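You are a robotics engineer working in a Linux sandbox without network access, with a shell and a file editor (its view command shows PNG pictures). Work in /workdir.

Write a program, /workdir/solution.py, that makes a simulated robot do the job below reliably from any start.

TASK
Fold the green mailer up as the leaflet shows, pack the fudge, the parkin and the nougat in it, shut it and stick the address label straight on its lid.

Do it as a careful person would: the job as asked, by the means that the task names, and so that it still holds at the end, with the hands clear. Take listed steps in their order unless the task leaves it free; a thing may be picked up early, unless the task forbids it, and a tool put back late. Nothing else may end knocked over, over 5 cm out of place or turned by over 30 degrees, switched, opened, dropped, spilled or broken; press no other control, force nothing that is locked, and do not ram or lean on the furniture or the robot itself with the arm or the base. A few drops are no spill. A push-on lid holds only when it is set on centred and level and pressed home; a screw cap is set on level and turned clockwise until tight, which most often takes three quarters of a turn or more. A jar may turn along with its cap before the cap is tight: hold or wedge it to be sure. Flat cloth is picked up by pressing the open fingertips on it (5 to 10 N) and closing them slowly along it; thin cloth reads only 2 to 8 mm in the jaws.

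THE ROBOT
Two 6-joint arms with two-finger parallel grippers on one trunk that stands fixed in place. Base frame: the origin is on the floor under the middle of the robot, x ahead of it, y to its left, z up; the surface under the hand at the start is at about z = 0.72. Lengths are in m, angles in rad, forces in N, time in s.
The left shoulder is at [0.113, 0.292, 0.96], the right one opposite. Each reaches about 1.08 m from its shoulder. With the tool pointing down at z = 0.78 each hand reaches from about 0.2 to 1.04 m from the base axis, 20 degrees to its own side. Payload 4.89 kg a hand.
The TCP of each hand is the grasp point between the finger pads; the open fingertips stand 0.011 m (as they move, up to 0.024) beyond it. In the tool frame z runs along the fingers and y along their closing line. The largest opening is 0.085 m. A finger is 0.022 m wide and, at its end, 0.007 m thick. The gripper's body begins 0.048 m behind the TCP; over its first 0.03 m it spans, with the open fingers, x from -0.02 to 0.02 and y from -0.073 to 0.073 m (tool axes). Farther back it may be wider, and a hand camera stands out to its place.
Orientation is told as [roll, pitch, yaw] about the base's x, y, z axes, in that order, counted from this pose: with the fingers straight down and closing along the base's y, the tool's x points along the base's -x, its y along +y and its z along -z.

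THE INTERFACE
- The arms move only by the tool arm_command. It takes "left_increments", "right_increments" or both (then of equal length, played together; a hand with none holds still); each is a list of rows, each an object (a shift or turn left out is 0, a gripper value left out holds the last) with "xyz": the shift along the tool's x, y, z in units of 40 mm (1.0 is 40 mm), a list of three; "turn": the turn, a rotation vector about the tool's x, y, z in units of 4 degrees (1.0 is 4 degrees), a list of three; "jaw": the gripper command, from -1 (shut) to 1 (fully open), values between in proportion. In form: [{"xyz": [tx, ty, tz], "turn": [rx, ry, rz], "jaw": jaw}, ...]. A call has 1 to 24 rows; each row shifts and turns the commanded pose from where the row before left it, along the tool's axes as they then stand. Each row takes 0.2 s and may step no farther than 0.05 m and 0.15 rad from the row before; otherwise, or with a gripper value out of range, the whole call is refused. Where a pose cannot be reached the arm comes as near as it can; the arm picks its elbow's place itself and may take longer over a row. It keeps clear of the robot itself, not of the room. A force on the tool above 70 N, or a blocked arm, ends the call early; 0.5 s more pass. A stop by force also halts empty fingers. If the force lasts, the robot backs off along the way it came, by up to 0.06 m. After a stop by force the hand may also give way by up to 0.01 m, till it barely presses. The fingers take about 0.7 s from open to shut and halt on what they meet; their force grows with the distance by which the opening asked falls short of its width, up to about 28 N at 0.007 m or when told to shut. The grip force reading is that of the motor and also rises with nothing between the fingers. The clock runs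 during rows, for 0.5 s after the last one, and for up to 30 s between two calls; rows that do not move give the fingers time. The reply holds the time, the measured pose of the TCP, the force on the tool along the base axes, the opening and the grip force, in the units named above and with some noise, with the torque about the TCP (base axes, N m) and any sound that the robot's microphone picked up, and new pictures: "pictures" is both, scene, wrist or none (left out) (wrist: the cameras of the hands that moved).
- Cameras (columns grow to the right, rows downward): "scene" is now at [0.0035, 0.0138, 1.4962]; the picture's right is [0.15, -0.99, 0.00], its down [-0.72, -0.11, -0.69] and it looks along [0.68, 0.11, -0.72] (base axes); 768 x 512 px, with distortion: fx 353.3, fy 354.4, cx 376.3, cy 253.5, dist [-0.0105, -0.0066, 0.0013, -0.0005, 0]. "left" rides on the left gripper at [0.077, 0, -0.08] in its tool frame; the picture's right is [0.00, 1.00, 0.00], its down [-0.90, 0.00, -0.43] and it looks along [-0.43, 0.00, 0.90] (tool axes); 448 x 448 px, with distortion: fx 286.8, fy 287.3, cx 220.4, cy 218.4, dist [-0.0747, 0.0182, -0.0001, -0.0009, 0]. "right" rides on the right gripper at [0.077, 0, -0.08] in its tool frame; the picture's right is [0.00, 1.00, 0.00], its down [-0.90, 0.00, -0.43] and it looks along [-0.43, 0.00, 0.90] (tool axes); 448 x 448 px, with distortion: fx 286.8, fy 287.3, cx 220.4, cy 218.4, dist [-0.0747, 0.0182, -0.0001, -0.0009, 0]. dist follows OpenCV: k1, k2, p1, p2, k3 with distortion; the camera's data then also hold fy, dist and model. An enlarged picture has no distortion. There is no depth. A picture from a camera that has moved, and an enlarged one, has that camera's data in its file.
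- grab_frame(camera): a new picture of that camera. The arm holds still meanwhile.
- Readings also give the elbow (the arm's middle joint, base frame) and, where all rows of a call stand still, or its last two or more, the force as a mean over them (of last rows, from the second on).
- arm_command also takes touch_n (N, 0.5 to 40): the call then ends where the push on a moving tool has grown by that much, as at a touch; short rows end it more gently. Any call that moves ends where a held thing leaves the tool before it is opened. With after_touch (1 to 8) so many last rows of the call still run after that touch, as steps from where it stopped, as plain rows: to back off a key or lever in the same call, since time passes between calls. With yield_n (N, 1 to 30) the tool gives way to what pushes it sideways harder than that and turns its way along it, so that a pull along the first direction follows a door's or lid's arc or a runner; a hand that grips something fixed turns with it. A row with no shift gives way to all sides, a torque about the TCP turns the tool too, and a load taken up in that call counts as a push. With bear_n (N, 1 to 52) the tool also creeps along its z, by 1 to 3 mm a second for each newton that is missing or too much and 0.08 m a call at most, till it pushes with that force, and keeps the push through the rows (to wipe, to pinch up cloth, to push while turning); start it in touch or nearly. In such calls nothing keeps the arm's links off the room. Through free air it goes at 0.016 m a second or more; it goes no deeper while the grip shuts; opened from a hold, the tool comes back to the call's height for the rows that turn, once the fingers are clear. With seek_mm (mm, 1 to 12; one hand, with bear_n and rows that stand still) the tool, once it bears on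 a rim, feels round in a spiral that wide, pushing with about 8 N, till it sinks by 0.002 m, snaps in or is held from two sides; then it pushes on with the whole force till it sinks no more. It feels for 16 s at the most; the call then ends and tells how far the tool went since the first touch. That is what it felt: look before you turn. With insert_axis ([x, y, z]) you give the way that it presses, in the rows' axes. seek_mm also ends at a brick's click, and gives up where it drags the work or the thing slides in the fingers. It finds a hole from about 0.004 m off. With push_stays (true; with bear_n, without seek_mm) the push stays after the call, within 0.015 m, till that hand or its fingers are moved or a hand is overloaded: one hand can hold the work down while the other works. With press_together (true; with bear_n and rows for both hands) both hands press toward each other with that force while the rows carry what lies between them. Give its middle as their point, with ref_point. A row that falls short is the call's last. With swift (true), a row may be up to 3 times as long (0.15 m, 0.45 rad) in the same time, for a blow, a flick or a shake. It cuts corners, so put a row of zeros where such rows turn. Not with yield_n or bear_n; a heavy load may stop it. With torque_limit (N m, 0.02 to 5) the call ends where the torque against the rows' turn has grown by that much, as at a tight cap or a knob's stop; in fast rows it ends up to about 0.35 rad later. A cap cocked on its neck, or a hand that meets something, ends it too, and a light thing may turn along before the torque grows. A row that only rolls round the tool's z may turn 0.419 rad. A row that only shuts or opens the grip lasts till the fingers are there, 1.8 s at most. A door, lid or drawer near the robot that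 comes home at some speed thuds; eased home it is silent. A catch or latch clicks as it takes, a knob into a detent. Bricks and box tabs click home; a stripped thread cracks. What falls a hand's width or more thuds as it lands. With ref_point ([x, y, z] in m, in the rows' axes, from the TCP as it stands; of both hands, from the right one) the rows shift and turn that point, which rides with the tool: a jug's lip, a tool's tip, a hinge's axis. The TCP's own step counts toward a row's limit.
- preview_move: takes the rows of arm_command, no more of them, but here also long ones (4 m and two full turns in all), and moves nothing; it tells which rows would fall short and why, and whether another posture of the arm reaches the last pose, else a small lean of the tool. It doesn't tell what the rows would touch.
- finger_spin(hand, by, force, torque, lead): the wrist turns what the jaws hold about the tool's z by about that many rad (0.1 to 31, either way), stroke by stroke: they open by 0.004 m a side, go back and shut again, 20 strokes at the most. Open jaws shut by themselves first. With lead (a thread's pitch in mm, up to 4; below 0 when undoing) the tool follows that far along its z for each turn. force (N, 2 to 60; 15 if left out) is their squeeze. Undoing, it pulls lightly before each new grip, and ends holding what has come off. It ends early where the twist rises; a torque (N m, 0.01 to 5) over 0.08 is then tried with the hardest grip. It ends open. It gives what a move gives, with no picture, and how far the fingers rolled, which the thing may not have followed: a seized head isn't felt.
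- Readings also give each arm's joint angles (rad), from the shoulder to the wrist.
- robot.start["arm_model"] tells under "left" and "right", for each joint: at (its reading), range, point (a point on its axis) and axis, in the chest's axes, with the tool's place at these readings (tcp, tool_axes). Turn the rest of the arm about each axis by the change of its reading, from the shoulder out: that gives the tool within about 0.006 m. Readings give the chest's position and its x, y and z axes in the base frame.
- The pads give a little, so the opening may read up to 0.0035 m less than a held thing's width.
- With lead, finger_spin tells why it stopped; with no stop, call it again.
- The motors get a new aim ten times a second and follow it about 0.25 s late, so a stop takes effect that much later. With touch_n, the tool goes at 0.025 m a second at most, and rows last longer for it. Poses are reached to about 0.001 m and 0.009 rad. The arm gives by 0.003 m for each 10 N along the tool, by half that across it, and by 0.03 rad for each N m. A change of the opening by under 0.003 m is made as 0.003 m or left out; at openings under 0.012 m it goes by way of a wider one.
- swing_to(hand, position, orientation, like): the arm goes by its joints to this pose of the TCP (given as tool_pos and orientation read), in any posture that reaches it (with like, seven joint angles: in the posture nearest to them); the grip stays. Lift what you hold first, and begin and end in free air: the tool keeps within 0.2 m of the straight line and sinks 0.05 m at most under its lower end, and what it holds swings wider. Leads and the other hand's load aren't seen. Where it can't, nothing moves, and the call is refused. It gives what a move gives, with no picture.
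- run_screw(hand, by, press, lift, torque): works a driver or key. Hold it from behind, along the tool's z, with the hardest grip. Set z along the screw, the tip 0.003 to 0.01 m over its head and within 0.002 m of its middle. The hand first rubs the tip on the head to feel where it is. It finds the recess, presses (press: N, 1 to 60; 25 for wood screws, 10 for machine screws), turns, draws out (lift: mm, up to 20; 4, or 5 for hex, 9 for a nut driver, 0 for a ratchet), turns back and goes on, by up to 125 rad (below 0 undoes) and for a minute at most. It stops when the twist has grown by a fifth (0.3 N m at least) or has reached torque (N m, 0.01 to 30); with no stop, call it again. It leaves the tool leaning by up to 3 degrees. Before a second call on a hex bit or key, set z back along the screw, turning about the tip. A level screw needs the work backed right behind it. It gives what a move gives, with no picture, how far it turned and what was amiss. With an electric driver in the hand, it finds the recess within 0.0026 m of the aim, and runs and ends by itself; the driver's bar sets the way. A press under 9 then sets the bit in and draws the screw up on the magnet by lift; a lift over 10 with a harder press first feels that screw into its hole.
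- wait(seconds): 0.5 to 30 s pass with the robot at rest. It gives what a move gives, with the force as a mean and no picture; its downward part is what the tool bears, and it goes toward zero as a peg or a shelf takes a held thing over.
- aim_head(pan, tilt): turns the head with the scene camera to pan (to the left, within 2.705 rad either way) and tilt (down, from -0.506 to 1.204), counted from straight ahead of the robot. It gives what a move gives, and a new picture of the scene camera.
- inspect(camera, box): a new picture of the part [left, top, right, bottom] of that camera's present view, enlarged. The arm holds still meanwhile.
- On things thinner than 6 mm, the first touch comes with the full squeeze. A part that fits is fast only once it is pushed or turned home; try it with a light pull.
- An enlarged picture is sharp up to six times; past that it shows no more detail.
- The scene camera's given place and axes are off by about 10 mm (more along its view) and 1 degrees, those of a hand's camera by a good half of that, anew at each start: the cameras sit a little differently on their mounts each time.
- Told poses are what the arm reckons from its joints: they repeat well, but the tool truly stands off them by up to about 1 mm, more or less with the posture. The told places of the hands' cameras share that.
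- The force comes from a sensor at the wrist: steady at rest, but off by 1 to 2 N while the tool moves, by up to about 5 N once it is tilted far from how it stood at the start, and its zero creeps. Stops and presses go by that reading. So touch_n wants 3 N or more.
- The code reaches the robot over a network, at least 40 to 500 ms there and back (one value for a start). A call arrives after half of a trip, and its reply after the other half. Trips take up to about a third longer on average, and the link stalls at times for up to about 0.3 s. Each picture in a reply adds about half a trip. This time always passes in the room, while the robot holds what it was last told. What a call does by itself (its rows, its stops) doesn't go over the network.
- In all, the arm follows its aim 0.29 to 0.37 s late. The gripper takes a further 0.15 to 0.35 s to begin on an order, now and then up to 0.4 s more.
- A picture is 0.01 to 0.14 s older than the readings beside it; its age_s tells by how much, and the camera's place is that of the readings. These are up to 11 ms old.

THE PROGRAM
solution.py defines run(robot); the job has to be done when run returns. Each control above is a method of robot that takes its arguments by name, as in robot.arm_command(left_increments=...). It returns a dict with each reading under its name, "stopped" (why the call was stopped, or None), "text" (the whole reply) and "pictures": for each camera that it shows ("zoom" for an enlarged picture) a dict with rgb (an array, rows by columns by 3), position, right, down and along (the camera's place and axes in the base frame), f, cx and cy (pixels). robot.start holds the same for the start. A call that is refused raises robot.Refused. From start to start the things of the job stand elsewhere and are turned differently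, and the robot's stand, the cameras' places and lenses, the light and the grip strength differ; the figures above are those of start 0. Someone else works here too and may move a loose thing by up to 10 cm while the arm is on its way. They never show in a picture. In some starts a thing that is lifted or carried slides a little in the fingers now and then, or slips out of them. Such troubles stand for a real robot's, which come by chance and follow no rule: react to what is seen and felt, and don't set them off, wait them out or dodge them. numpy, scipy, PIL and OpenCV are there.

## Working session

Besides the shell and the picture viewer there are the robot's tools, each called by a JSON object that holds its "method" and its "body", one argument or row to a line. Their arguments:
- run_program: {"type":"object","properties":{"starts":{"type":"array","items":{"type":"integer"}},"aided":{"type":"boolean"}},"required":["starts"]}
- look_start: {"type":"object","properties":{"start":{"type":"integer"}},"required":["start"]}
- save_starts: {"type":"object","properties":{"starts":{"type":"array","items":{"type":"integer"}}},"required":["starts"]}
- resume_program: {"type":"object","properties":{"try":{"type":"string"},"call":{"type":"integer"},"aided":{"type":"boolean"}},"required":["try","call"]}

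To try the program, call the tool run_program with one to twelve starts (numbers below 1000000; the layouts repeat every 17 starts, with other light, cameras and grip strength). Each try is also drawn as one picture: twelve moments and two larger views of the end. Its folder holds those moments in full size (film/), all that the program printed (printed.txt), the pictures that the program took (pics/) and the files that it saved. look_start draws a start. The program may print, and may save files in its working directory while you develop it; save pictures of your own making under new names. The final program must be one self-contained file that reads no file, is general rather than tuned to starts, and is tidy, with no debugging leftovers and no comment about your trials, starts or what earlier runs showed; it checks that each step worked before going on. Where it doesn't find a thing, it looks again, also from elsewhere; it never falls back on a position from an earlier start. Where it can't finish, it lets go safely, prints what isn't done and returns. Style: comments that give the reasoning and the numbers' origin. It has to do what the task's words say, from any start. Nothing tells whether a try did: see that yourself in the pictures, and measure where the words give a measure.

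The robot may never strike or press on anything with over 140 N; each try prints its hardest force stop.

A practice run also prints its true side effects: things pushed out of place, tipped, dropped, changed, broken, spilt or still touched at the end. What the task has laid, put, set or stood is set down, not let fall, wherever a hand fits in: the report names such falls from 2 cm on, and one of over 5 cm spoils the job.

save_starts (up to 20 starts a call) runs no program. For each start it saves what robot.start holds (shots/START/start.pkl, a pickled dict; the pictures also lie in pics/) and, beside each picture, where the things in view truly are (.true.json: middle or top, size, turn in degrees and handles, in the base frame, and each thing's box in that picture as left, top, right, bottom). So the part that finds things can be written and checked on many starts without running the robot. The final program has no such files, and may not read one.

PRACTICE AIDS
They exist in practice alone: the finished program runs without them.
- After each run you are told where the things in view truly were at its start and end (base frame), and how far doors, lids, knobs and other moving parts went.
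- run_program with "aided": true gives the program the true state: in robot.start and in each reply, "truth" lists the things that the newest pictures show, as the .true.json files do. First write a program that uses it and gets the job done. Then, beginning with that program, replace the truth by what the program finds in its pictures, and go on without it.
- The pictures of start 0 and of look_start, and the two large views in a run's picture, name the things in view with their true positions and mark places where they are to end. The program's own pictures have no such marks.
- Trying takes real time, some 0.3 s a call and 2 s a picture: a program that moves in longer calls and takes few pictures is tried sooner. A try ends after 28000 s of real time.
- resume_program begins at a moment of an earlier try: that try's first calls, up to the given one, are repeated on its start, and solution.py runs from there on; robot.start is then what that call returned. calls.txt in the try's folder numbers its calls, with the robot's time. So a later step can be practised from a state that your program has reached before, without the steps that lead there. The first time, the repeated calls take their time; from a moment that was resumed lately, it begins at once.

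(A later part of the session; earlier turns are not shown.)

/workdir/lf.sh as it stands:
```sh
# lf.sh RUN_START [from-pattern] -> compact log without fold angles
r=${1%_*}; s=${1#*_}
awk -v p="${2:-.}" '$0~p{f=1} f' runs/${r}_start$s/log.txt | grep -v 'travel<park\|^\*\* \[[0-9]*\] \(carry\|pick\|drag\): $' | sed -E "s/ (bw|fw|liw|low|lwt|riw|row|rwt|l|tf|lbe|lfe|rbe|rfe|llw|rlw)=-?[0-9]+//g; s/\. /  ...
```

```bash
cd /workdir && cat src/motion.py
```

```text
"""Fold the green mailer, pack three sweets in it, shut it and label it.

The order is the leaflet's: front and back wall, ears, side walls, the sweets, wings
and tuck, lid, label.  The mailer is modelled as stiff panels on hinges.  Before each
step that model is fitted to a picture, and the hands' paths are worked out from it:
one hand pins the mailer while the other bends a flap.  After each step the program
looks again, and repeats the step if it did not work.
"""
from contextlib import suppress
from dataclasses import dataclass, replace
from functools import partial
from itertools import chain, product

import cv2
import numpy as np
from scipy import ndimage, optimize
from scipy.spatial.transform import Rotation

# ---------------------------------------------------------------------------
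# Small geometry.  Lengths are in mm and angles in degrees throughout; they are
# converted only where the robot is read or commanded.
# ---------------------------------------------------------------------------

HANDS = ('left', 'right')
OTHER = {'left': 'right', 'right': 'left'}
SIDE = {'left': -1, 'right': 1}     # sign of the mailer's x on that hand's side
UP = np.array([0., 0., 1.])
TOOL_DOWN = np.diag([-1., 1., -1.])  # tool axes at orientation [0, 0, 0]
OPEN = 85.                          # widest opening
FINGER = 7.                         # thickness of a fingertip


class Failed(Exception):
    """A step did not work and cannot be put right."""


class Missed(Exception):
    """Something was not where it was thought to be; look and try again."""


class Overloaded(Missed):
    """The robot stopped a move by force, which also ends any press."""


def vec(*values):
    return np.array(values, float)


def sin(angle):
    return np.sin(np.radians(angle))


def cos(angle):
    return np.cos(np.radians(angle))


def heading(v):
    return np.degrees(np.arctan2(v[1], v[0]))


def wrap(angle, period=360.):
    return (angle + period / 2) % period - period / 2


def unit(v):
    return v / np.linalg.norm(v)


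def steps(first, last, step=6.):
    return np.linspace(first, last, int(np.ceil(abs(last - first) / step)) + 1)


def turn(rotation_vector):
    return Rotation.from_rotvec(np.radians(rotation_vector)).as_matrix()


def level(angle):
    """Level unit vector with this heading."""
    return vec(cos(angle), sin(angle), 0)


def tip_depth(opening):
    """How far the fingertips stand beyond the TCP: they swing on 57 mm links,
    from 24 mm when shut to 11 mm when open."""
    return 24.2 - 53 * (1 - np.sqrt(1 - (opening / 114.3 - 0.08) ** 2))


@dataclass
class Frame:
    """Where a thing stands: a point and a turn about the vertical."""
    origin: np.ndarray
    yaw: float

    def way(self, x, y, z=0.):
        return turn(self.yaw * UP) @ vec(x, y, z)

    def at(self, x, y, z=0.):
        return self.origin + self.way(x, y, z)

    def to_world(self, points):
        return self.origin + np.asarray(points) @ turn(self.yaw * UP).T

    def to_local(self, points):
        return (np.asarray(points) - self.origin) @ turn(self.yaw * UP)


def gap_between(a, b):
    """How far two frames are apart, with their turn counted at a radius of 150 mm."""
    return np.linalg.norm(a.origin - b.origin) + 150 * abs(np.radians(wrap(a.yaw - b.yaw)))


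@dataclass
class Pose:
    """A hand's pose.  The tool is first turned by yaw about the vertical, then
    leant by the level rotation vector lean.  Yaw is not wrapped, so that moving
    between two poses never takes the way through the wrist's end stop."""
    tcp: np.ndarray
    yaw: float
    lean: np.ndarray
    opening: float

    @property
    def axes(self):
        return turn(self.lean) @ turn(self.yaw * UP) @ TOOL_DOWN

    @property
    def tip(self):
        return self.tcp + self.axes[:, 2] * tip_depth(self.opening)

    def shifted(self, by):
        return replace(self, tcp=self.tcp + by)

    def at_height(self, z):
        return self.shifted((z - self.tip[2]) * UP)

    def jaws(self, opening):
        return replace(self, opening=min(opening, OPEN))

    def turned(self, about, rotation_vector):
        rotation = turn(rotation_vector)
        pose = pose_of(about + rotation @ (self.tcp - about), rotation @ self.axes @ TOOL_DOWN, self.opening)
        return replace(pose, yaw=self.yaw + wrap(pose.yaw - self.yaw))

    def toward(self, other, part):
        return Pose(self.tcp + part * (other.tcp - self.tcp), self.yaw + part * (other.yaw - self.yaw),
                    self.lean + part * (other.lean - self.lean), other.opening)


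def pose_of(tcp, rotation, opening):
    """The pose of a tool that is turned by this matrix from pointing straight down."""
    back = rotation[:, 2]
    lean = np.degrees(np.arctan2(np.hypot(*back[:2]), back[2])) * level(heading(back) + 90)
    return Pose(tcp, heading(turn(-lean) @ rotation[:, 0]), lean, opening)


def tip_pose(tip, yaw, opening=0., lean=0., toward=0., corner=None):
    """Pose with the fingertips' middle at tip and the wrist leaning toward a
    heading.  With corner, a direction, it is the tips' foremost edge in that
    direction that lies at tip (a finger is 22 mm wide)."""
    pose = Pose(tip, yaw, lean * level(toward + 90), opening)
    axes = pose.axes
    offset = vec(0, 0, tip_depth(opening))
    if corner is not None:
        along = corner @ axes[:, :2]
        offset[:2] = np.sign(along) * (abs(along) > 0.1) * (11, opening / 2 + FINGER)
    return pose.shifted(-axes @ offset)


# ---------------------------------------------------------------------------
# The arms
# ---------------------------------------------------------------------------

def arm_points(hand, pose):
    """Shoulder, elbow, the three wrist joints and the TCP for this pose in the
    arm's usual posture, or None if it is out of reach.  The link lengths are the
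    distances between the joints of the robot's arm model."""
    mirror = vec(1, SIDE[hand], 1)      # work it out for the right arm
    pan_axis = vec(60, -420, 960)
    tcp, x, z = pose.tcp * mirror, pose.axes[:, 0] * mirror, pose.axes[:, 2] * mirror
    wrist3 = tcp - 242 * z
    out = wrist3 - pan_axis
    if np.hypot(*out[:2]) < 200:
        return None
    pan = heading(out) - np.degrees(np.arcsin(134 / np.hypot(*out[:2])))
    ahead, across = level(pan), level(pan + 90)
    link = unit(np.cross(z, across))
    wrist2 = wrist3 - 100 * link
    wrist1 = wrist2 - 127 * across
    reach = vec((wrist1 - pan_axis) @ ahead, wrist1[2] - pan_axis[2])
    span = np.linalg.norm(reach)
    # 425 + 392 mm is the straight arm; the last joint stops at 175 degrees.
    if not 150 < span < 805 or x @ link > cos(12):
        return None
    rise = heading(reach) + np.degrees(np.arccos((span ** 2 + 425 ** 2 - 392 ** 2) / (850 * span)))
    elbow = pan_axis + 425 * (cos(rise) * ahead + sin(rise) * UP) + 7 * across
    return np.array([pan_axis + 138 * across, elbow, wrist1, wrist2, wrist3, tcp]) * mirror


def reaches(hand, *poses):
    return all(arm_points(hand, pose) is not None for pose in poses)


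def arm_balls(hand, pose):
    """Balls (x, y, z, radius) that cover forearm, wrist, gripper and camera."""
    _, elbow, wrist1, wrist2, wrist3, tcp = arm_points(hand, pose)
    x, y, z = pose.axes.T
    half = pose.opening / 2
    links = [(elbow, wrist1, 60), (wrist1, wrist2, 62), (wrist2, wrist3, 62), (wrist3, tcp - 90 * z, 45),
             (tcp - 80 * z + 40 * x, tcp - 80 * z + 77 * x, 20)]
    for s in (-1, 1):
        links += [(pose.tip - 10 * z + s * (half + 3) * y, pose.tip - 40 * z + s * (half + 8) * y, 13),
                  (pose.tip - 50 * z + s * (half + 15) * y, tcp - 80 * z + s * 50 * y, 20)]
    return np.vstack([np.c_[np.linspace(a, b, 5), np.full(5, r)] for a, b, r in links])


def arm_gap(left, right):
    """Room between the two arms at these poses; negative if one can't be reached."""
    if not (reaches('left', left) and reaches('right', right)):
        return -1e3
    a, b = arm_balls('left', left), arm_balls('right', right)
    return (np.linalg.norm(a[:, None, :3] - b[:, :3], axis=2) - a[:, None, 3] - b[:, 3]).min()


def raised(hand, pose, height):
    """The pose with the fingertips raised to this height, or as far toward it as the arm reaches."""
    options = (pose.at_height(z) for z in np.arange(height, pose.tip[2], -10))
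    return next((option for option in options if reaches(hand, option)), pose)


def wrist_middle(hand, point):
    """The yaw at the middle of the wrist's range, for a hand that points down over this point."""
    out = point[:2] * vec(1, SIDE[hand]) - (60, -420)
    return SIDE[hand] * (heading(out) - np.degrees(np.arcsin(134 / max(np.hypot(*out), 200))))


def wrist_yaw(hand, point, yaw, period=360.):
    """Of the yaws equal to this one, that nearest the middle of the wrist's range."""
    middle = wrist_middle(hand, point)
    return middle + wrap(yaw - middle, period)


class Arms:
    """Turns absolute poses into the robot's incremental rows."""

    def __init__(self, robot):
        self.robot = robot
        self.reading = dict(robot.start)
        self.aim = {hand: self.measured(hand) for hand in HANDS}    # the commanded poses
        self.asked = dict.fromkeys(HANDS, OPEN)     # the last order to each hand's jaws
        self.pressing = set()
        self.clicks = 0

    def call(self, name, **arguments):
        reply = getattr(self.robot, name)(**arguments)
        self.reading.update(reply)
        self.clicks += reply['text'].count('click')
        return reply

    def measured(self, hand):
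        pose = pose_of(1000 * np.array(self.reading[hand + '_tool_pos']),
                       Rotation.from_euler('xyz', self.reading[hand + '_orientation']).as_matrix(),
                       float(np.clip(self.opening(hand), 0, OPEN)))
        return replace(pose, yaw=wrist_yaw(hand, pose.tcp - 242 * pose.axes[:, 2], pose.yaw))

    def opening(self, hand):
        return 1000 * self.reading[hand + '_opening']

    def force(self, hand):
        return np.array(self.reading[hand + '_wrist_force'])

    def holds(self, hand):
        """Empty jaws follow their order to about 1 mm.  Shut, they read 0, and 0.3 or more on the label."""
        return self.opening(hand) > (self.asked[hand] + 1.5 if self.asked[hand] else 0.15)

    def told(self, words):
        return words in self.reading['text']

    def go(self, hand, *poses, **options):
        return self.move({hand: poses}, **options)

    def insist(self, hand, pose, **options):
        """Go on to the pose although card slides between the fingers, which the
        robot takes for a lost grip."""
        for _ in range(5):
            if not self.go(hand, pose, **options) or not self.told('the held thing left'):
                return

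    def move(self, paths, step=45., swing=8., **options):
        """Lead each hand through its poses, in step with the other, in rows of at most
        step mm and swing degrees (the robot allows 50 and 8.6, and 24 rows to a call).
        Returns whether the move was stopped."""
        rows = {hand: [self.aim[hand]] for hand in paths}
        for k in range(max(map(len, paths.values()))):
            legs = {hand: (rows[hand][-1], path[min(k, len(path) - 1)]) for hand, path in paths.items()}
            count = max(self._rows_needed(a, b, step, swing) for a, b in legs.values())
            for hand, (a, b) in legs.items():
                rows[hand] += [a.toward(b, (i + 1) / count) for i in range(count)]
        for first in range(0, max(map(len, rows.values())) - 1, 24):
            part = {hand: poses[first:first + 25] for hand, poses in rows.items()}
            if self._play(part, options):
                return True
        return False

    @staticmethod
    def _rows_needed(a, b, step, swing):
        marks = Rotation.from_matrix([a.toward(b, t).axes for t in np.linspace(0, 1, 9)])
        angle = 8 * np.degrees((marks[:-1].inv() * marks[1:]).magnitude().max())
        return max(1, int(np.ceil(max(np.linalg.norm(b.tcp - a.tcp) / step, angle / swing) - 1e-6)))

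    def _play(self, part, options):
        """One arm_command.  The robot keeps a hand's commanded pose from call to
        call, except that a hand without rows settles where it stands and a stop
        leaves the aim as far along the rows as the tool got."""
        increments = {}
        for hand, poses in part.items():
            increments[hand + '_increments'] = [
                {'xyz': ((b.tcp - a.tcp) @ a.axes / 40).tolist(),
                 'turn': (np.degrees(Rotation.from_matrix(a.axes.T @ b.axes).as_rotvec()) / 4).tolist(),
                 **({'jaw': 2 * b.opening / OPEN - 1} if b.opening != a.opening else {})}
                for a, b in zip(poses, poses[1:])]
        stopped = self.call('arm_command', **increments, **options)['stopped']
        self.asked.update({hand: poses[-1].opening for hand, poses in part.items()})
        overloaded = self.told('the force on the tool passed its limit')
        self.pressing -= set(HANDS if overloaded else part)
        for hand in HANDS:
            now = self.measured(hand)
            if self.told(hand + ' hand out of reach'):
                self.aim[hand], stopped = replace(now, opening=part[hand][-1].opening), True
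            elif hand in part and self.told('the commanded pose is now the measured one'):
                self.aim[hand] = now
            elif hand in part:
                self.aim[hand] = self._nearest(part[hand], now.tcp) if stopped else part[hand][-1]
            elif hand not in self.pressing:
                self.aim[hand] = replace(now, opening=self.aim[hand].opening)
        if self.told('the arm was blocked'):
            raise Failed('an arm was blocked')
        if overloaded:
            raise Overloaded('a hand was overloaded')
        return bool(stopped)

    @staticmethod
    def _nearest(poses, point):
        options = []
        for a, b in zip(poses, poses[1:]):
            line = b.tcp - a.tcp
            options.append(a.toward(b, np.clip((point - a.tcp) @ line / (line @ line + 1e-9), 0, 1)))
        return min(options, key=lambda pose: np.linalg.norm(pose.tcp - point))

    def travel(self, targets, height):
        """Go to these poses by way of a safe height of the fingertips."""
        self.move({hand: (raised(hand, self.aim[hand], height), raised(hand, pose, height), pose)
                   for hand, pose in targets.items()})

    def feel(self, hand, way, force=3., step=2.):
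        """Move by way until something is touched; returns whether it was.  The
        force reads up to 2 N off in motion, so 3 N is the lightest sure touch."""
        return self.go(hand, self.aim[hand].shifted(way), step=step, touch_n=force)

    def jaws(self, hand, opening):
        self.go(hand, self.aim[hand].jaws(opening))

    def press(self, hand, force):
        """Come down on the work and go on pressing while the other hand works.
        The push is built up straight down (the arm gives 1 mm for 2 N), since a
        leaning tool that creeps along its fingers would shove the work aside."""
        if not self.feel(hand, -16 * UP):
            return False
        self.go(hand, self.aim[hand].shifted(-force / 2 * UP))
        self.hold_down(hand, -self.force(hand) @ self.aim[hand].axes[:, 2])
        return True

    def hold_down(self, hand, force):
        self.go(hand, self.aim[hand], bear_n=float(np.clip(force, 1, 50)), push_stays=True)
        self.pressing.add(hand)

    def let_up(self, hand, by=20.):
        """End a press.  The commanded pose lies deep in the work by then; it is
        raised first, and taken from the readings again once the hand is free."""
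        depth = max(0., (self.measured(hand).tcp - self.aim[hand].tcp)[2])
        self.insist(hand, self.aim[hand].shifted((depth + by) * UP))
        self.settle(hand)

    def settle(self, hand):
        """Take the commanded pose of a free hand from the readings: increments add up small errors."""
        now, aim = self.measured(hand), self.aim[hand]
        self.aim[hand] = replace(now, yaw=aim.yaw + wrap(now.yaw - aim.yaw), opening=aim.opening)
```

```bash
cd /workdir && ls runs/077_start214 && sed -n 130,185p runs/077_start214/calls.txt | cut -c1-220; ls runs/078_start214 | head -40
```

```text
calls.txt
film
film.png
pics
printed.txt
solution.py
130 247.5 s arm_command
131 247.8 s grab_frame
132 248.2 s inspect
133 248.6 s grab_frame
134 249.1 s inspect
135 253.2 s arm_command
136 253.5 s inspect
137 257.9 s arm_command
138 260.1 s arm_command
139 261.2 s arm_command
140 262.4 s arm_command
141 262.6 s inspect
142 268.5 s arm_command
143 270.4 s arm_command
144 274.0 s arm_command
145 276.2 s arm_command
146 278.5 s arm_command
147 279.7 s arm_command
148 282.4 s arm_command
149 284.1 s arm_command
150 286.4 s arm_command
151 292.1 s arm_command
152 297.7 s arm_command
153 306.4 s wait
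154 309.6 s arm_command
155 313.8 s arm_command
156 314.9 s arm_command
157 320.1 s arm_command
158 320.4 s inspect
159 324.8 s arm_command
160 325.1 s inspect
161 329.4 s arm_command
162 331.7 s arm_command
163 332.8 s arm_command
164 333.9 s arm_command
165 334.2 s inspect
166 340.1 s arm_command
167 341.8 s arm_command
168 345.5 s arm_command
169 347.7 s arm_command
170 350.8 s arm_command
171 351.9 s arm_command
172 354.8 s arm_command
173 356.5 s arm_command
174 358.9 s arm_command
175 364.7 s arm_command
176 370.2 s arm_command
177 379.0 s wait
178 382.1 s arm_command
179 385.4 s arm_command
180 386.5 s arm_command
181 390.9 s arm_command
182 391.2 s inspect
183 395.5 s arm_command
184 395.7 s inspect
185 400.3 s arm_command
calls.txt
film
film.png
log.txt
pics
printed.txt
snaps
solution.py
stage_01_call20.pkl
stage_02_call89.pkl
stage_03_call139.pkl
stage_04_call164.pkl
stage_05_call183.pkl
stage_06_call202.pkl
stage_07_call252.pkl
stage_08_call296.pkl
stage_09_call316.pkl
stage_10_call337.pkl
stage_11_call358.pkl
stage_12_call373.pkl
stage_13_call388.pkl
stage_14_call410.pkl
stage_15_call444.pkl
stage_16_call499.pkl
```

```bash
cd /workdir && cat > tmp/probe.py <<'EOF'
import numpy as np
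def run(robot):
    s=robot.start
    for k in ('t','right_tool_pos','right_orientation','right_wrist_force','right_opening','left_wrist_force'): print(k,s.get(k))
    print(s['text'][-300:] if 'truth' not in s['text'] else '')
    r=robot.grab_frame(camera='right')
    r=robot.inspect(camera='scene',box=[250,130,550,330])
    print({t['name'][-14:]:round(t['now'],1) for t in r.get('truth',[]) if 'now' in t and abs(t['now'])>0.5})
    print([(t['centre'],t['yaw']) for t in r.get('truth',[]) if t['name']=='green mailer'])
EOF
cp tmp/probe.py solution.py; sh lf.sh 078_214 'back wall' | head -40
```

```text
===== 3 the back wall (call 139, 253s)
[140 257s] travel<onto_mailer<pin |l [-149.2 -21.5 100.2] e=[-0.1 0.6 0.2] F=[0.3 1.2 0 ] o=0.0 
** [141] check: ('[480.7  -0.9 720 ] -90.5', 'true-found [0.3 0.9 2 ] 0.5 tilt 0')
[142 262s] come_down<onto_mailer<pin |l [-149.7 -21.2 19.2] e=[-0.6 0.7 0.3] F=[0.2 1.1 0.7] o=0.0 
[143 264s] feel<press<pin STOP |l [-149.6 -21.2 9.1] e=[-0.5 0.7 -0 ] F=[-0.2 1.8 1.2] o=0.0 
[144 265s] press<pin<raise_back |l [-149.9 -21.2 8.4] e=[-1 0.6 14.1] F=[ 1.3 -6.3 42.4] o=0.0 
[145 266s] hold_down<press<pin |l [-149.9 -21.2 8.4] e=[-1.1 0.7 14.1] F=[ 1.4 -6.4 43.5] o=0.0 
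** [146] check: ('[480.7  -0.8 720 ] -90.5', 'true-found [0.3 0.8 2 ] 0.5 tilt 0')
[147 273s] travel<pry<take_up |r [ 11.9 335 146.3] e=[ 1.1 1.3 -0.6] F=[-0.1 0.8 0.4] o=56.4 
[148 275s] travel<pry<take_up |r [-10.5 353.1 24 ] e=[ 0.9 1.6 -1 ] F=[0.3 0.2 0.3] o=56.4 
[149 279s] feel<pry<take_up STOP |r [-10.2 353.5 1.2] e=[ 1.2 1.9 -0 ] F=[-0.7 -0.2 2.3] o=56.4 
[150 281s] pry<take_up<raise_back |r [-11.1 352.6 1.3] e=[ 0.3 1 -0.1] F=[-0 0.6 0.6] o=56.4 
[151 284s] feel<pry<take_up STOP |r [-10.7 342.8 1.3] e=[ 0.7 -0 -0.1] F=[-0.2 3.3 1.6] o=56.4 
[152 285s] pry<take_up<raise_back |r [-10.6 342.6 1.3] e=[ 0.8 2.7 -0.1] F=[-0.2 7.9 0.5] o=56.4 
[153 288s] pry<take_up<raise_back |r [-11.7 341.3 13.7] e=[1.2 2.3 0.4] F=[-0.6 8.1 0.3] o=56.4 
[154 290s] pry<take_up<raise_back |r [ -9 341 12.9] e=[1.3 2.1 0.3] F=[0.8 7.9 0.5] o=56.7 
** [154] pry: 6.524978844143799
[155 292s] take_up<raise_back<work |r [ -8.1 336.6 9.7] e=[2 1.6 0.2] F=[2.5 7.3 1.3] o=56.7 
[156 298s] set_wall<raise_back<work |r [ -9.6 141.5 238.9] e=[ 0.5 -0.1 -0.2] F=[ 0.1 1 -1.3] o=56.4 
[157 303s] set_wall<raise_back<work |r [-9.9 0.2 56.6] e=[0.1 1.5 2.4] F=[0.4 3.7 5.7] o=57.2 
[159 315s] set_wall<raise_back<work |r [ -9.4 167 85.3] e=[ 0.5 -0.5 0.5] F=[-0.2 0.2 0.4] o=56.4 
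[160 319s] raise_back<work<back_wall |r [320.5 169 130.3] e=[ 0.4 -1 0.3] F=[-0.5 -0 0.4] o=0.0 
[161 320s] insist<let_up<raise_back |l [-149.7 -21.9 27.7] e=[-0.7 0.1 -0.5] F=[-0.1 1.5 -0.3] o=0.0 
** [163] see: ((0.98), (('[479.9  -0.9 720 ] -90.8', 'true-found [0.1 0.9 2 ] -0.2 tilt 0'), 
===== 4 the left ears (call 164, 327s)
[165 331s] travel<onto_mailer<pin |r [ 44.3 -2.4 102.2] e=[-0.6 -0.3 2.2] F=[-0.6 0.8 0.5] o=0.0 
** [166] check: ('[480   -0.7 720 ] -90.9', 'true-found [-0   0.7  2 ] -0.1 tilt 0')
[167 336s] come_down<onto_mailer<pin |r [44.5 -3 14.9] e=[-0.6 -0.8 2.3] F=[-0.2 1.5 1.1] o=0.0 
[168 338s] feel<press<pin STOP |r [44.5 -2.7 4.9] e=[-0.6 -0.5 -0 ] F=[-0 0.9 1.8] o=0.0 
[169 339s] press<pin<pin_base |r [44.5 -3 4.7] e=[-0.7 -0.8 12.3] F=[ 2.5 -6.2 32.1] o=0.0 
[170 340s] hold_down<press<pin |r [44.5 -2.9 4.7] e=[-0.7 -0.7 12.3] F=[ 2.4 -6.2 31.9] o=0.0 
** [171] check: ('[480   -0.9 720 ] -90.9', 'true-found [0  0.9 1 ] -0.1 tilt 0')
[172 344s] travel<fold_ears<work |l [-203.8 -93.1 68.4] e=[ 0.2 -0.2 -0.4] F=[-0.4 0.1 0.3] o=0.0 
[173 349s] fold_ears<work<ears |l [-70.2 -31.1 28.4] e=[-0.2 0.8 -0.6] F=[-1.3 1.4 1.1] o=0.0 
[175 362s] fold_ears<work<ears |l [-215.8 -28.5 98 ] e=[-0.1 0.9 -1.2] F=[0.4 0.4 0 ] o=0.0 
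[176 364s] travel<fold_ears<work |l [-204.1 95.6 66.9] e=[-0.1 1.1 -0.7] F=[0.2 3.2 1 ] o=0.0 
[177 370s] fold_ears<work<ears |l [-70.2 36.3 30.7] e=[-0.6 1.4 -0.6] F=[-0.7 -0 -0.4] o=0.0 
[179 381s] fold_ears<work<ears |l [-215 32.2 101.5] e=[-0 0.6 -0.5] F=[-0.1 2.4 -0.9] o=0.0 
[180 383s] insist<let_up<fold_ears |r [44.3 -2 24.4] e=[-0.6 0.1 0.1] F=[-0.6 1.4 -0.4] o=0.0 
** [182] see: ((0.99), (('[480.6  -0.7 720 ] -90.8', 'true-found [-0.6  0.7  1 ] -0.2 tilt 0'), 
```

{"method": "resume_program", "body": {
  "try": "077_start214",
  "call": 147,
  "aided": true
}}

```text
start 214: the program ran to its end; ended at 281 s after 2 calls; force stops 0; side effects: tuck box left side is still touched; picture: runs/079_start214/film.png
truly, at the start (base frame, m): green mailer middle [0.725, -0.116, 0.721], turned -1.0 degrees; fudge middle [0.934, 0.023, 0.728], turned 6.0 degrees; green mailer inside top [0.725, -0.112, 0.723], turned -1.0 degrees; parkin middle [0.958, 0.163, 0.728], turned -121.0 degrees; nougat middle [0.903, 0.399, 0.728], turned -135.0 degrees; address label middle [0.729, -0.435, 0.795], turned -129.0 degrees; green mailer tuck flap middle [0.732, 0.179, 0.721], turned to -0.0 degrees (shut 90.0, open 0.0); label feeder middle [0.758, -0.458, 0.757], turned -129.0 degrees; green mailer left lid wing middle [0.61, 0.087, 0.721], turned to 0.0 degrees (shut 90.0, open 0.0); green mailer lid middle [0.73, 0.084, 0.721], turned to -0.0 degrees (shut 90.0, open 0.0); green mailer front wall middle [0.722, -0.216, 0.721], turned to 0.0 degrees (shut 90.0, open 0.0); green mailer left front ear middle [0.594, -0.212, 0.721], turned to -0.0 degrees (shut 90.0, open 0.0); green mailer right front ear middle [0.851, -0.218, 0.721], turned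 to -0.0 degrees (shut 90.0, open 0.0); green mailer left back ear middle [0.599, -0.014, 0.721], turned to 0.0 degrees (shut 90.0, open 0.0); green mailer back wall middle [0.727, -0.015, 0.721], turned to -0.0 degrees (shut 90.0, open 0.0); green mailer right lid wing middle [0.849, 0.081, 0.721], turned to 0.0 degrees (shut 90.0, open 0.0)
truly, at the end (base frame, m): green mailer middle [0.48, -0.001, 0.722], turned -90.0 degrees; fudge middle [0.781, 0.33, 0.728], turned 24.0 degrees; green mailer inside top [0.484, -0.001, 0.723], turned -90.0 degrees; parkin middle [0.641, 0.331, 0.728], turned -125.0 degrees; nougat middle [0.903, 0.399, 0.728], turned -135.0 degrees; green mailer left wall top middle [0.481, 0.178, 0.721], turned to 0.7 degrees (shut 90.0, open 0.0); green mailer left outer wall middle [0.481, 0.139, 0.721], turned to -0.1 degrees (shut 90.0, open 0.0); green mailer tuck flap middle [0.775, -0.003, 0.722], turned to 0.0 degrees (shut 90.0, open 0.0); green mailer left front ear middle [0.412, 0.128, 0.756], turned to -0.9 degrees (shut 90.0, open 0.0); green mailer left inner wall middle [0.481, 0.218, 0.722], turned to 0.0 degrees (shut 90.0, open 0.0); green mailer left back ear middle [0.58, 0.127, 0.722], turned to 0.2 degrees (shut 90.0, open 0.0); green mailer lid middle [0.68, -0.002, 0.722], turned to 0.0 degrees (shut 90.0, open 0.0); green mailer front wall middle [0.412, -0.001, 0.758], turned to 83.5 degrees (shut 90.0, open 0.0); green mailer left lid wing middle [0.681, 0.117, 0.722], turned to 0.2 degrees (shut 90.0, open 0.0); green mailer right lid wing middle [0.68, -0.122, 0.722], turned to 0.0 degrees (shut 90.0, open 0.0); green mailer back wall middle [0.581, -0.002, 0.722], turned to -0.0 degrees (shut 90.0, open 0.0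)
truly, parts that move: green mailer tuck flap turns from 90 (shut) to 0 (open) degrees: -0 at the start, -0 to -0 on the way, 0 at the end; green mailer left lid wing turns from 90 (shut) to 0 (open) degrees: 0 at the start, 0 to 0.2 on the way, 0.2 at the end; green mailer lid turns from 90 (shut) to 0 (open) degrees: -0 at the start, -0 to -0 on the way, 0 at the end; green mailer front wall turns from 90 (shut) to 0 (open) degrees: 0 at the start, 0 to 141.1 on the way, 83.5 at the end; green mailer left front ear turns from 90 (shut) to 0 (open) degrees: -0 at the start, -12.5 to -0 on the way, -0.9 at the end; green mailer right front ear turns from 90 (shut) to 0 (open) degrees: -0 at the start, -12.5 to -0 on the way, -0.9 at the end; green mailer left back ear turns from 90 (shut) to 0 (open) degrees: 0 at the start, 0 to 0.2 on the way, 0.2 at the end; green mailer back wall turns from 90 (shut) to 0 (open) degrees: -0 at the start, -0 to 0.1 on the way, -0 at the end
t 279.7
right_tool_pos [0.825, 0.0063, 0.7409]
right_orientation [-0.002, 0.002, -3.042]
right_wrist_force [2.9, 0.1, 4.0]
right_opening 0.0559
left_wrist_force [-6.0, -0.1, 43.4]
54, 1.201, 0.0, 0.712, 1.915, 1.569, -2.887]
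right_elbow: [0.4292, -0.2759, 1.114]
right joints allow a turn about the tool's z of: [5.934, -0.175]
chest position: [-0.0008, -0.0003, 0.9601]
chest axes: [[1.0, 0.0, 0.0009], [0.0, 1.0, 0.0002], [-0.0009, -0.0002, 1.0]]
head pan, tilt: [-0.065, 0.771]
{' left wall top': 0.7, 'left front ear': -0.9, 'ler front wall': 83.5}
[([0.48, -0.001, 0.722], -90.0)]
```

```bash
cd /workdir && cat > tmp/probe.py <<'EOF'
import numpy as np
def run(robot):
    s=robot.start
    for k in ('t','right_tool_pos','right_wrist_force','right_opening'): print(k,s.get(k))
    r=robot.inspect(camera='scene',box=[250,130,550,330])
    print({t['name'][-14:]:round(t['now'],1) for t in r.get('truth',[]) if 'now' in t and abs(t['now'])>0.5})
EOF
cp tmp/probe.py solution.py
```

```text
(no output)
```

{"method": "resume_program", "body": {
  "try": "077_start214",
  "call": 158,
  "aided": true
}}

```text
start 214: the program ran to its end; ended at 321 s after 1 calls; force stops 0; side effects: none; picture: runs/080_start214/film.png
truly, at the start (base frame, m): green mailer middle [0.725, -0.116, 0.721], turned -1.0 degrees; fudge middle [0.934, 0.023, 0.728], turned 6.0 degrees; green mailer inside top [0.725, -0.112, 0.723], turned -1.0 degrees; parkin middle [0.958, 0.163, 0.728], turned -121.0 degrees; nougat middle [0.903, 0.399, 0.728], turned -135.0 degrees; address label middle [0.729, -0.435, 0.795], turned -129.0 degrees; green mailer tuck flap middle [0.732, 0.179, 0.721], turned to -0.0 degrees (shut 90.0, open 0.0); label feeder middle [0.758, -0.458, 0.757], turned -129.0 degrees; green mailer left lid wing middle [0.61, 0.087, 0.721], turned to 0.0 degrees (shut 90.0, open 0.0); green mailer lid middle [0.73, 0.084, 0.721], turned to -0.0 degrees (shut 90.0, open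 0.0); green mailer front wall middle [0.722, -0.216, 0.721], turned to 0.0 degrees (shut 90.0, open 0.0); green mailer left front ear middle [0.594, -0.212, 0.721], turned to -0.0 degrees (shut 90.0, open 0.0); green mailer right front ear middle [0.851, -0.218, 0.721], turned to -0.0 degrees (shut 90.0, open 0.0); green mailer left back ear middle [0.599, -0.014, 0.721], turned to 0.0 degrees (shut 90.0, open 0.0); green mailer back wall middle [0.727, -0.015, 0.721], turned to -0.0 degrees (shut 90.0, open 0.0); green mailer right lid wing middle [0.849, 0.081, 0.721], turned to 0.0 degrees (shut 90.0, open 0.0)
truly, at the end (base frame, m): green mailer middle [0.48, -0.001, 0.722], turned -91.0 degrees; fudge middle [0.781, 0.33, 0.728], turned 24.0 degrees; green mailer inside top [0.484, -0.001, 0.723], turned -91.0 degrees; parkin middle [0.641, 0.331, 0.728], turned -125.0 degrees; nougat middle [0.903, 0.399, 0.728], turned -135.0 degrees; address label middle [0.729, -0.435, 0.795], turned -129.0 degrees; green mailer right inner wall middle [0.478, -0.22, 0.722], turned to -0.0 degrees (shut 90.0, open 0.0); green mailer left inner wall middle [0.482, 0.218, 0.722], turned to -0.0 degrees (shut 90.0, open 0.0)
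truly, parts that move: green mailer tuck flap turns from 90 (shut) to 0 (open) degrees: -0 at the start, -0 to 0.2 on the way, 0.2 at the end; green mailer left lid wing turns from 90 (shut) to 0 (open) degrees: 0 at the start, 0 to 0.2 on the way, 0.2 at the end; green mailer lid turns from 90 (shut) to 0 (open) degrees: -0 at the start, -0 to 5.6 on the way, 5.6 at the end; green mailer front wall turns from 90 (shut) to 0 (open) degrees: 0 at the start, 0 to 83.5 on the way, 83.5 at the end; green mailer left front ear turns from 90 (shut) to 0 (open) degrees: -0 at the start, -0.9 to -0 on the way, -0.9 at the end; green mailer right front ear turns from 90 (shut) to 0 (open) degrees: -0 at the start, -0.9 to -0 on the way, -0.9 at the end; green mailer left back ear turns from 90 (shut) to 0 (open) degrees: 0 at the start, 0 to 0.2 on the way, 0.2 at the end; green mailer back wall turns from 90 (shut) to 0 (open) degrees: -0 at the start, -0 to 0.7 on the way, -0 at the end
t 320.4
right_tool_pos [0.3994, -0.5201, 1.0444]
right_wrist_force [0.4, -0.3, 0.7]
right_opening 0.0
{}
```

{"method": "resume_program", "body": {
  "try": "077_start214",
  "call": 174,
  "aided": true
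}}

```text
start 214: the program ran to its end; ended at 359 s after 1 calls; force stops 0; side effects: tuck box flap is still touched; tuck box left side is still touched; picture: runs/081_start214/film.png
truly, at the start (base frame, m): green mailer middle [0.725, -0.116, 0.721], turned -1.0 degrees; fudge middle [0.934, 0.023, 0.728], turned 6.0 degrees; green mailer inside top [0.725, -0.112, 0.723], turned -1.0 degrees; parkin middle [0.958, 0.163, 0.728], turned -121.0 degrees; nougat middle [0.903, 0.399, 0.728], turned -135.0 degrees; address label middle [0.729, -0.435, 0.795], turned -129.0 degrees; green mailer tuck flap middle [0.732, 0.179, 0.721], turned to -0.0 degrees (shut 90.0, open 0.0); label feeder middle [0.758, -0.458, 0.757], turned -129.0 degrees; green mailer left lid wing middle [0.61, 0.087, 0.721], turned to 0.0 degrees (shut 90.0, open 0.0); green mailer lid middle [0.73, 0.084, 0.721], turned to -0.0 degrees (shut 90.0, open 0.0); green mailer front wall middle [0.722, -0.216, 0.721], turned to 0.0 degrees (shut 90.0, open 0.0); green mailer left front ear middle [0.594, -0.212, 0.721], turned to -0.0 degrees (shut 90.0, open 0.0); green mailer right front ear middle [0.851, -0.218, 0.721], turned to -0.0 degrees (shut 90.0, open 0.0); green mailer left back ear middle [0.599, -0.014, 0.721], turned to 0.0 degrees (shut 90.0, open 0.0); green mailer back wall middle [0.727, -0.015, 0.721], turned to -0.0 degrees (shut 90.0, open 0.0); green mailer right lid wing middle [0.849, 0.081, 0.721], turned to 0.0 degrees (shut 90.0, open 0.0)
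truly, at the end (base frame, m): green mailer middle [0.478, -0.002, 0.722], turned -91.0 degrees; fudge middle [0.781, 0.33, 0.728], turned 24.0 degrees; green mailer inside top [0.482, -0.002, 0.723], turned -91.0 degrees; parkin middle [0.641, 0.331, 0.728], turned -125.0 degrees; nougat middle [0.903, 0.399, 0.728], turned -135.0 degrees; green mailer left wall top middle [0.482, 0.178, 0.721], turned to 0.8 degrees (shut 90.0, open 0.0); green mailer left outer wall middle [0.481, 0.138, 0.721], turned to -0.1 degrees (shut 90.0, open 0.0); green mailer tuck flap middle [0.771, -0.008, 0.748], turned to 1.1 degrees (shut 90.0, open 0.0); green mailer left front ear middle [0.412, 0.128, 0.756], turned to -0.9 degrees (shut 90.0, open 0.0); green mailer left inner wall middle [0.483, 0.217, 0.722], turned to -0.0 degrees (shut 90.0, open 0.0); green mailer left back ear middle [0.58, 0.125, 0.722], turned to 0.2 degrees (shut 90.0, open 0.0); green mailer lid middle [0.677, -0.006, 0.732], turned to 9.4 degrees (shut 90.0, open 0.0); green mailer front wall middle [0.41, 0.0, 0.758], turned to 83.5 degrees (shut 90.0, open 0.0); green mailer left lid wing middle [0.68, 0.113, 0.732], turned to 0.2 degrees (shut 90.0, open 0.0); green mailer right lid wing middle [0.675, -0.125, 0.732], turned to -0.0 degrees (shut 90.0, open 0.0); green mailer back wall middle [0.579, -0.004, 0.722], turned to -0.0 degrees (shut 90.0, open 0.0)
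truly, parts that move: green mailer tuck flap turns from 90 (shut) to 0 (open) degrees: -0 at the start, -0 to 1.1 on the way, 1.1 at the end; green mailer left lid wing turns from 90 (shut) to 0 (open) degrees: 0 at the start, 0 to 0.2 on the way, 0.2 at the end; green mailer lid turns from 90 (shut) to 0 (open) degrees: -0 at the start, -0 to 11.6 on the way, 9.4 at the end; green mailer front wall turns from 90 (shut) to 0 (open) degrees: 0 at the start, 0 to 83.5 on the way, 83.5 at the end; green mailer left front ear turns from 90 (shut) to 0 (open) degrees: -0 at the start, -0.9 to -0 on the way, -0.9 at the end; green mailer right front ear turns from 90 (shut) to 0 (open) degrees: -0 at the start, -0.9 to -0 on the way, -0.9 at the end; green mailer left back ear turns from 90 (shut) to 0 (open) degrees: 0 at the start, 0 to 0.2 on the way, 0.2 at the end; green mailer back wall turns from 90 (shut) to 0 (open) degrees: -0 at the start, -0 to -0 on the way, -0 at the end
t 358.9
right_tool_pos [0.8154, 0.0033, 0.7484]
right_wrist_force [3.8, -1.4, 0.9]
right_opening 0.0564
{' left wall top': 0.8, 'iler tuck flap': 1.1, 'left front ear': -0.9, 'een mailer lid': 9.4, 'ler front wall': 83.5}
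```

```bash
cd /workdir && ls runs/080_start214/pics runs/080_start214/film runs/081_start214/pics; ls runs/077_start214/pics | grep png | tr '\n' ' '
```

```text
runs/080_start214/film:
00_279s.png
01_279s.png
02_298s.png
03_298s.png
04_298s.png
05_298s.png
06_314s.png
07_314s.png
08_314s.png
09_314s.png
10_321s.png
11_321s.png

runs/080_start214/pics:
194_zoom.json
194_zoom.png
195_zoom.json
195_zoom.png

runs/081_start214/pics:
215_zoom.json
215_zoom.png
000_left.png 000_right.png 000_scene.png 002_scene.png 003_zoom.png 006_left.png 009_left.png 011_left.png 015_right.png 019_right.png 021_right.png 024_zoom.png 025_scene.png 026_scene.png 027_zoom.png 028_scene.png 029_zoom.png 030_scene.png 031_zoom.png 032_scene.png 033_scene.png 034_scene.png 046_zoom.png 047_scene.png 048_zoom.png 049_scene.png 050_zoom.png 051_scene.png 052_zoom.png 053_scene.png 054_scene.png 056_left.png 071_zoom.png 072_scene.png 073_zoom.png 074_scene.png 075_zoom.png 076_scene.png 077_zoom.png 078_scene.png 081_zoom.png 087_zoom.png 106_zoom.png 107_scene.png 108_zoom.png 109_scene.png 110_zoom.png 111_scene.png 112_zoom.png 113_scene.png 115_zoom.png 125_zoom.png 126_scene.png 127_zoom.png 128_scene.png 129_zoom.png 130_scene.png 131_scene.png 140_scene.png 141_zoom.png 142_scene.png 144_left.png 157_scene.png 158_zoom.png 159_scene.png 160_zoom.png 162_zoom.png 168_zoom.png 188_zoom.png 190_zoom.png 196_zoom.png 216_zoom.png 218_zoom.png 223_zoom.png 236_zoom.png 238_zoom.png 244_zoom.png 256_zoom.png 258_zoom.png 264_zoom.png 312_zoom.png 314_zoom.png 318_zoom.png 320_zoom.png 327_zoom.png 329_zoom.png 333_zoom.png 334_scene.png 335_zoom.png 337_zoom.png 343_zoom.png 345_zoom.png 349_zoom.png 350_scene.png 351_zoom.png 353_zoom.png 359_zoom.png 361_zoom.png 365_zoom.png 366_scene.png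 367_zoom.png 
```

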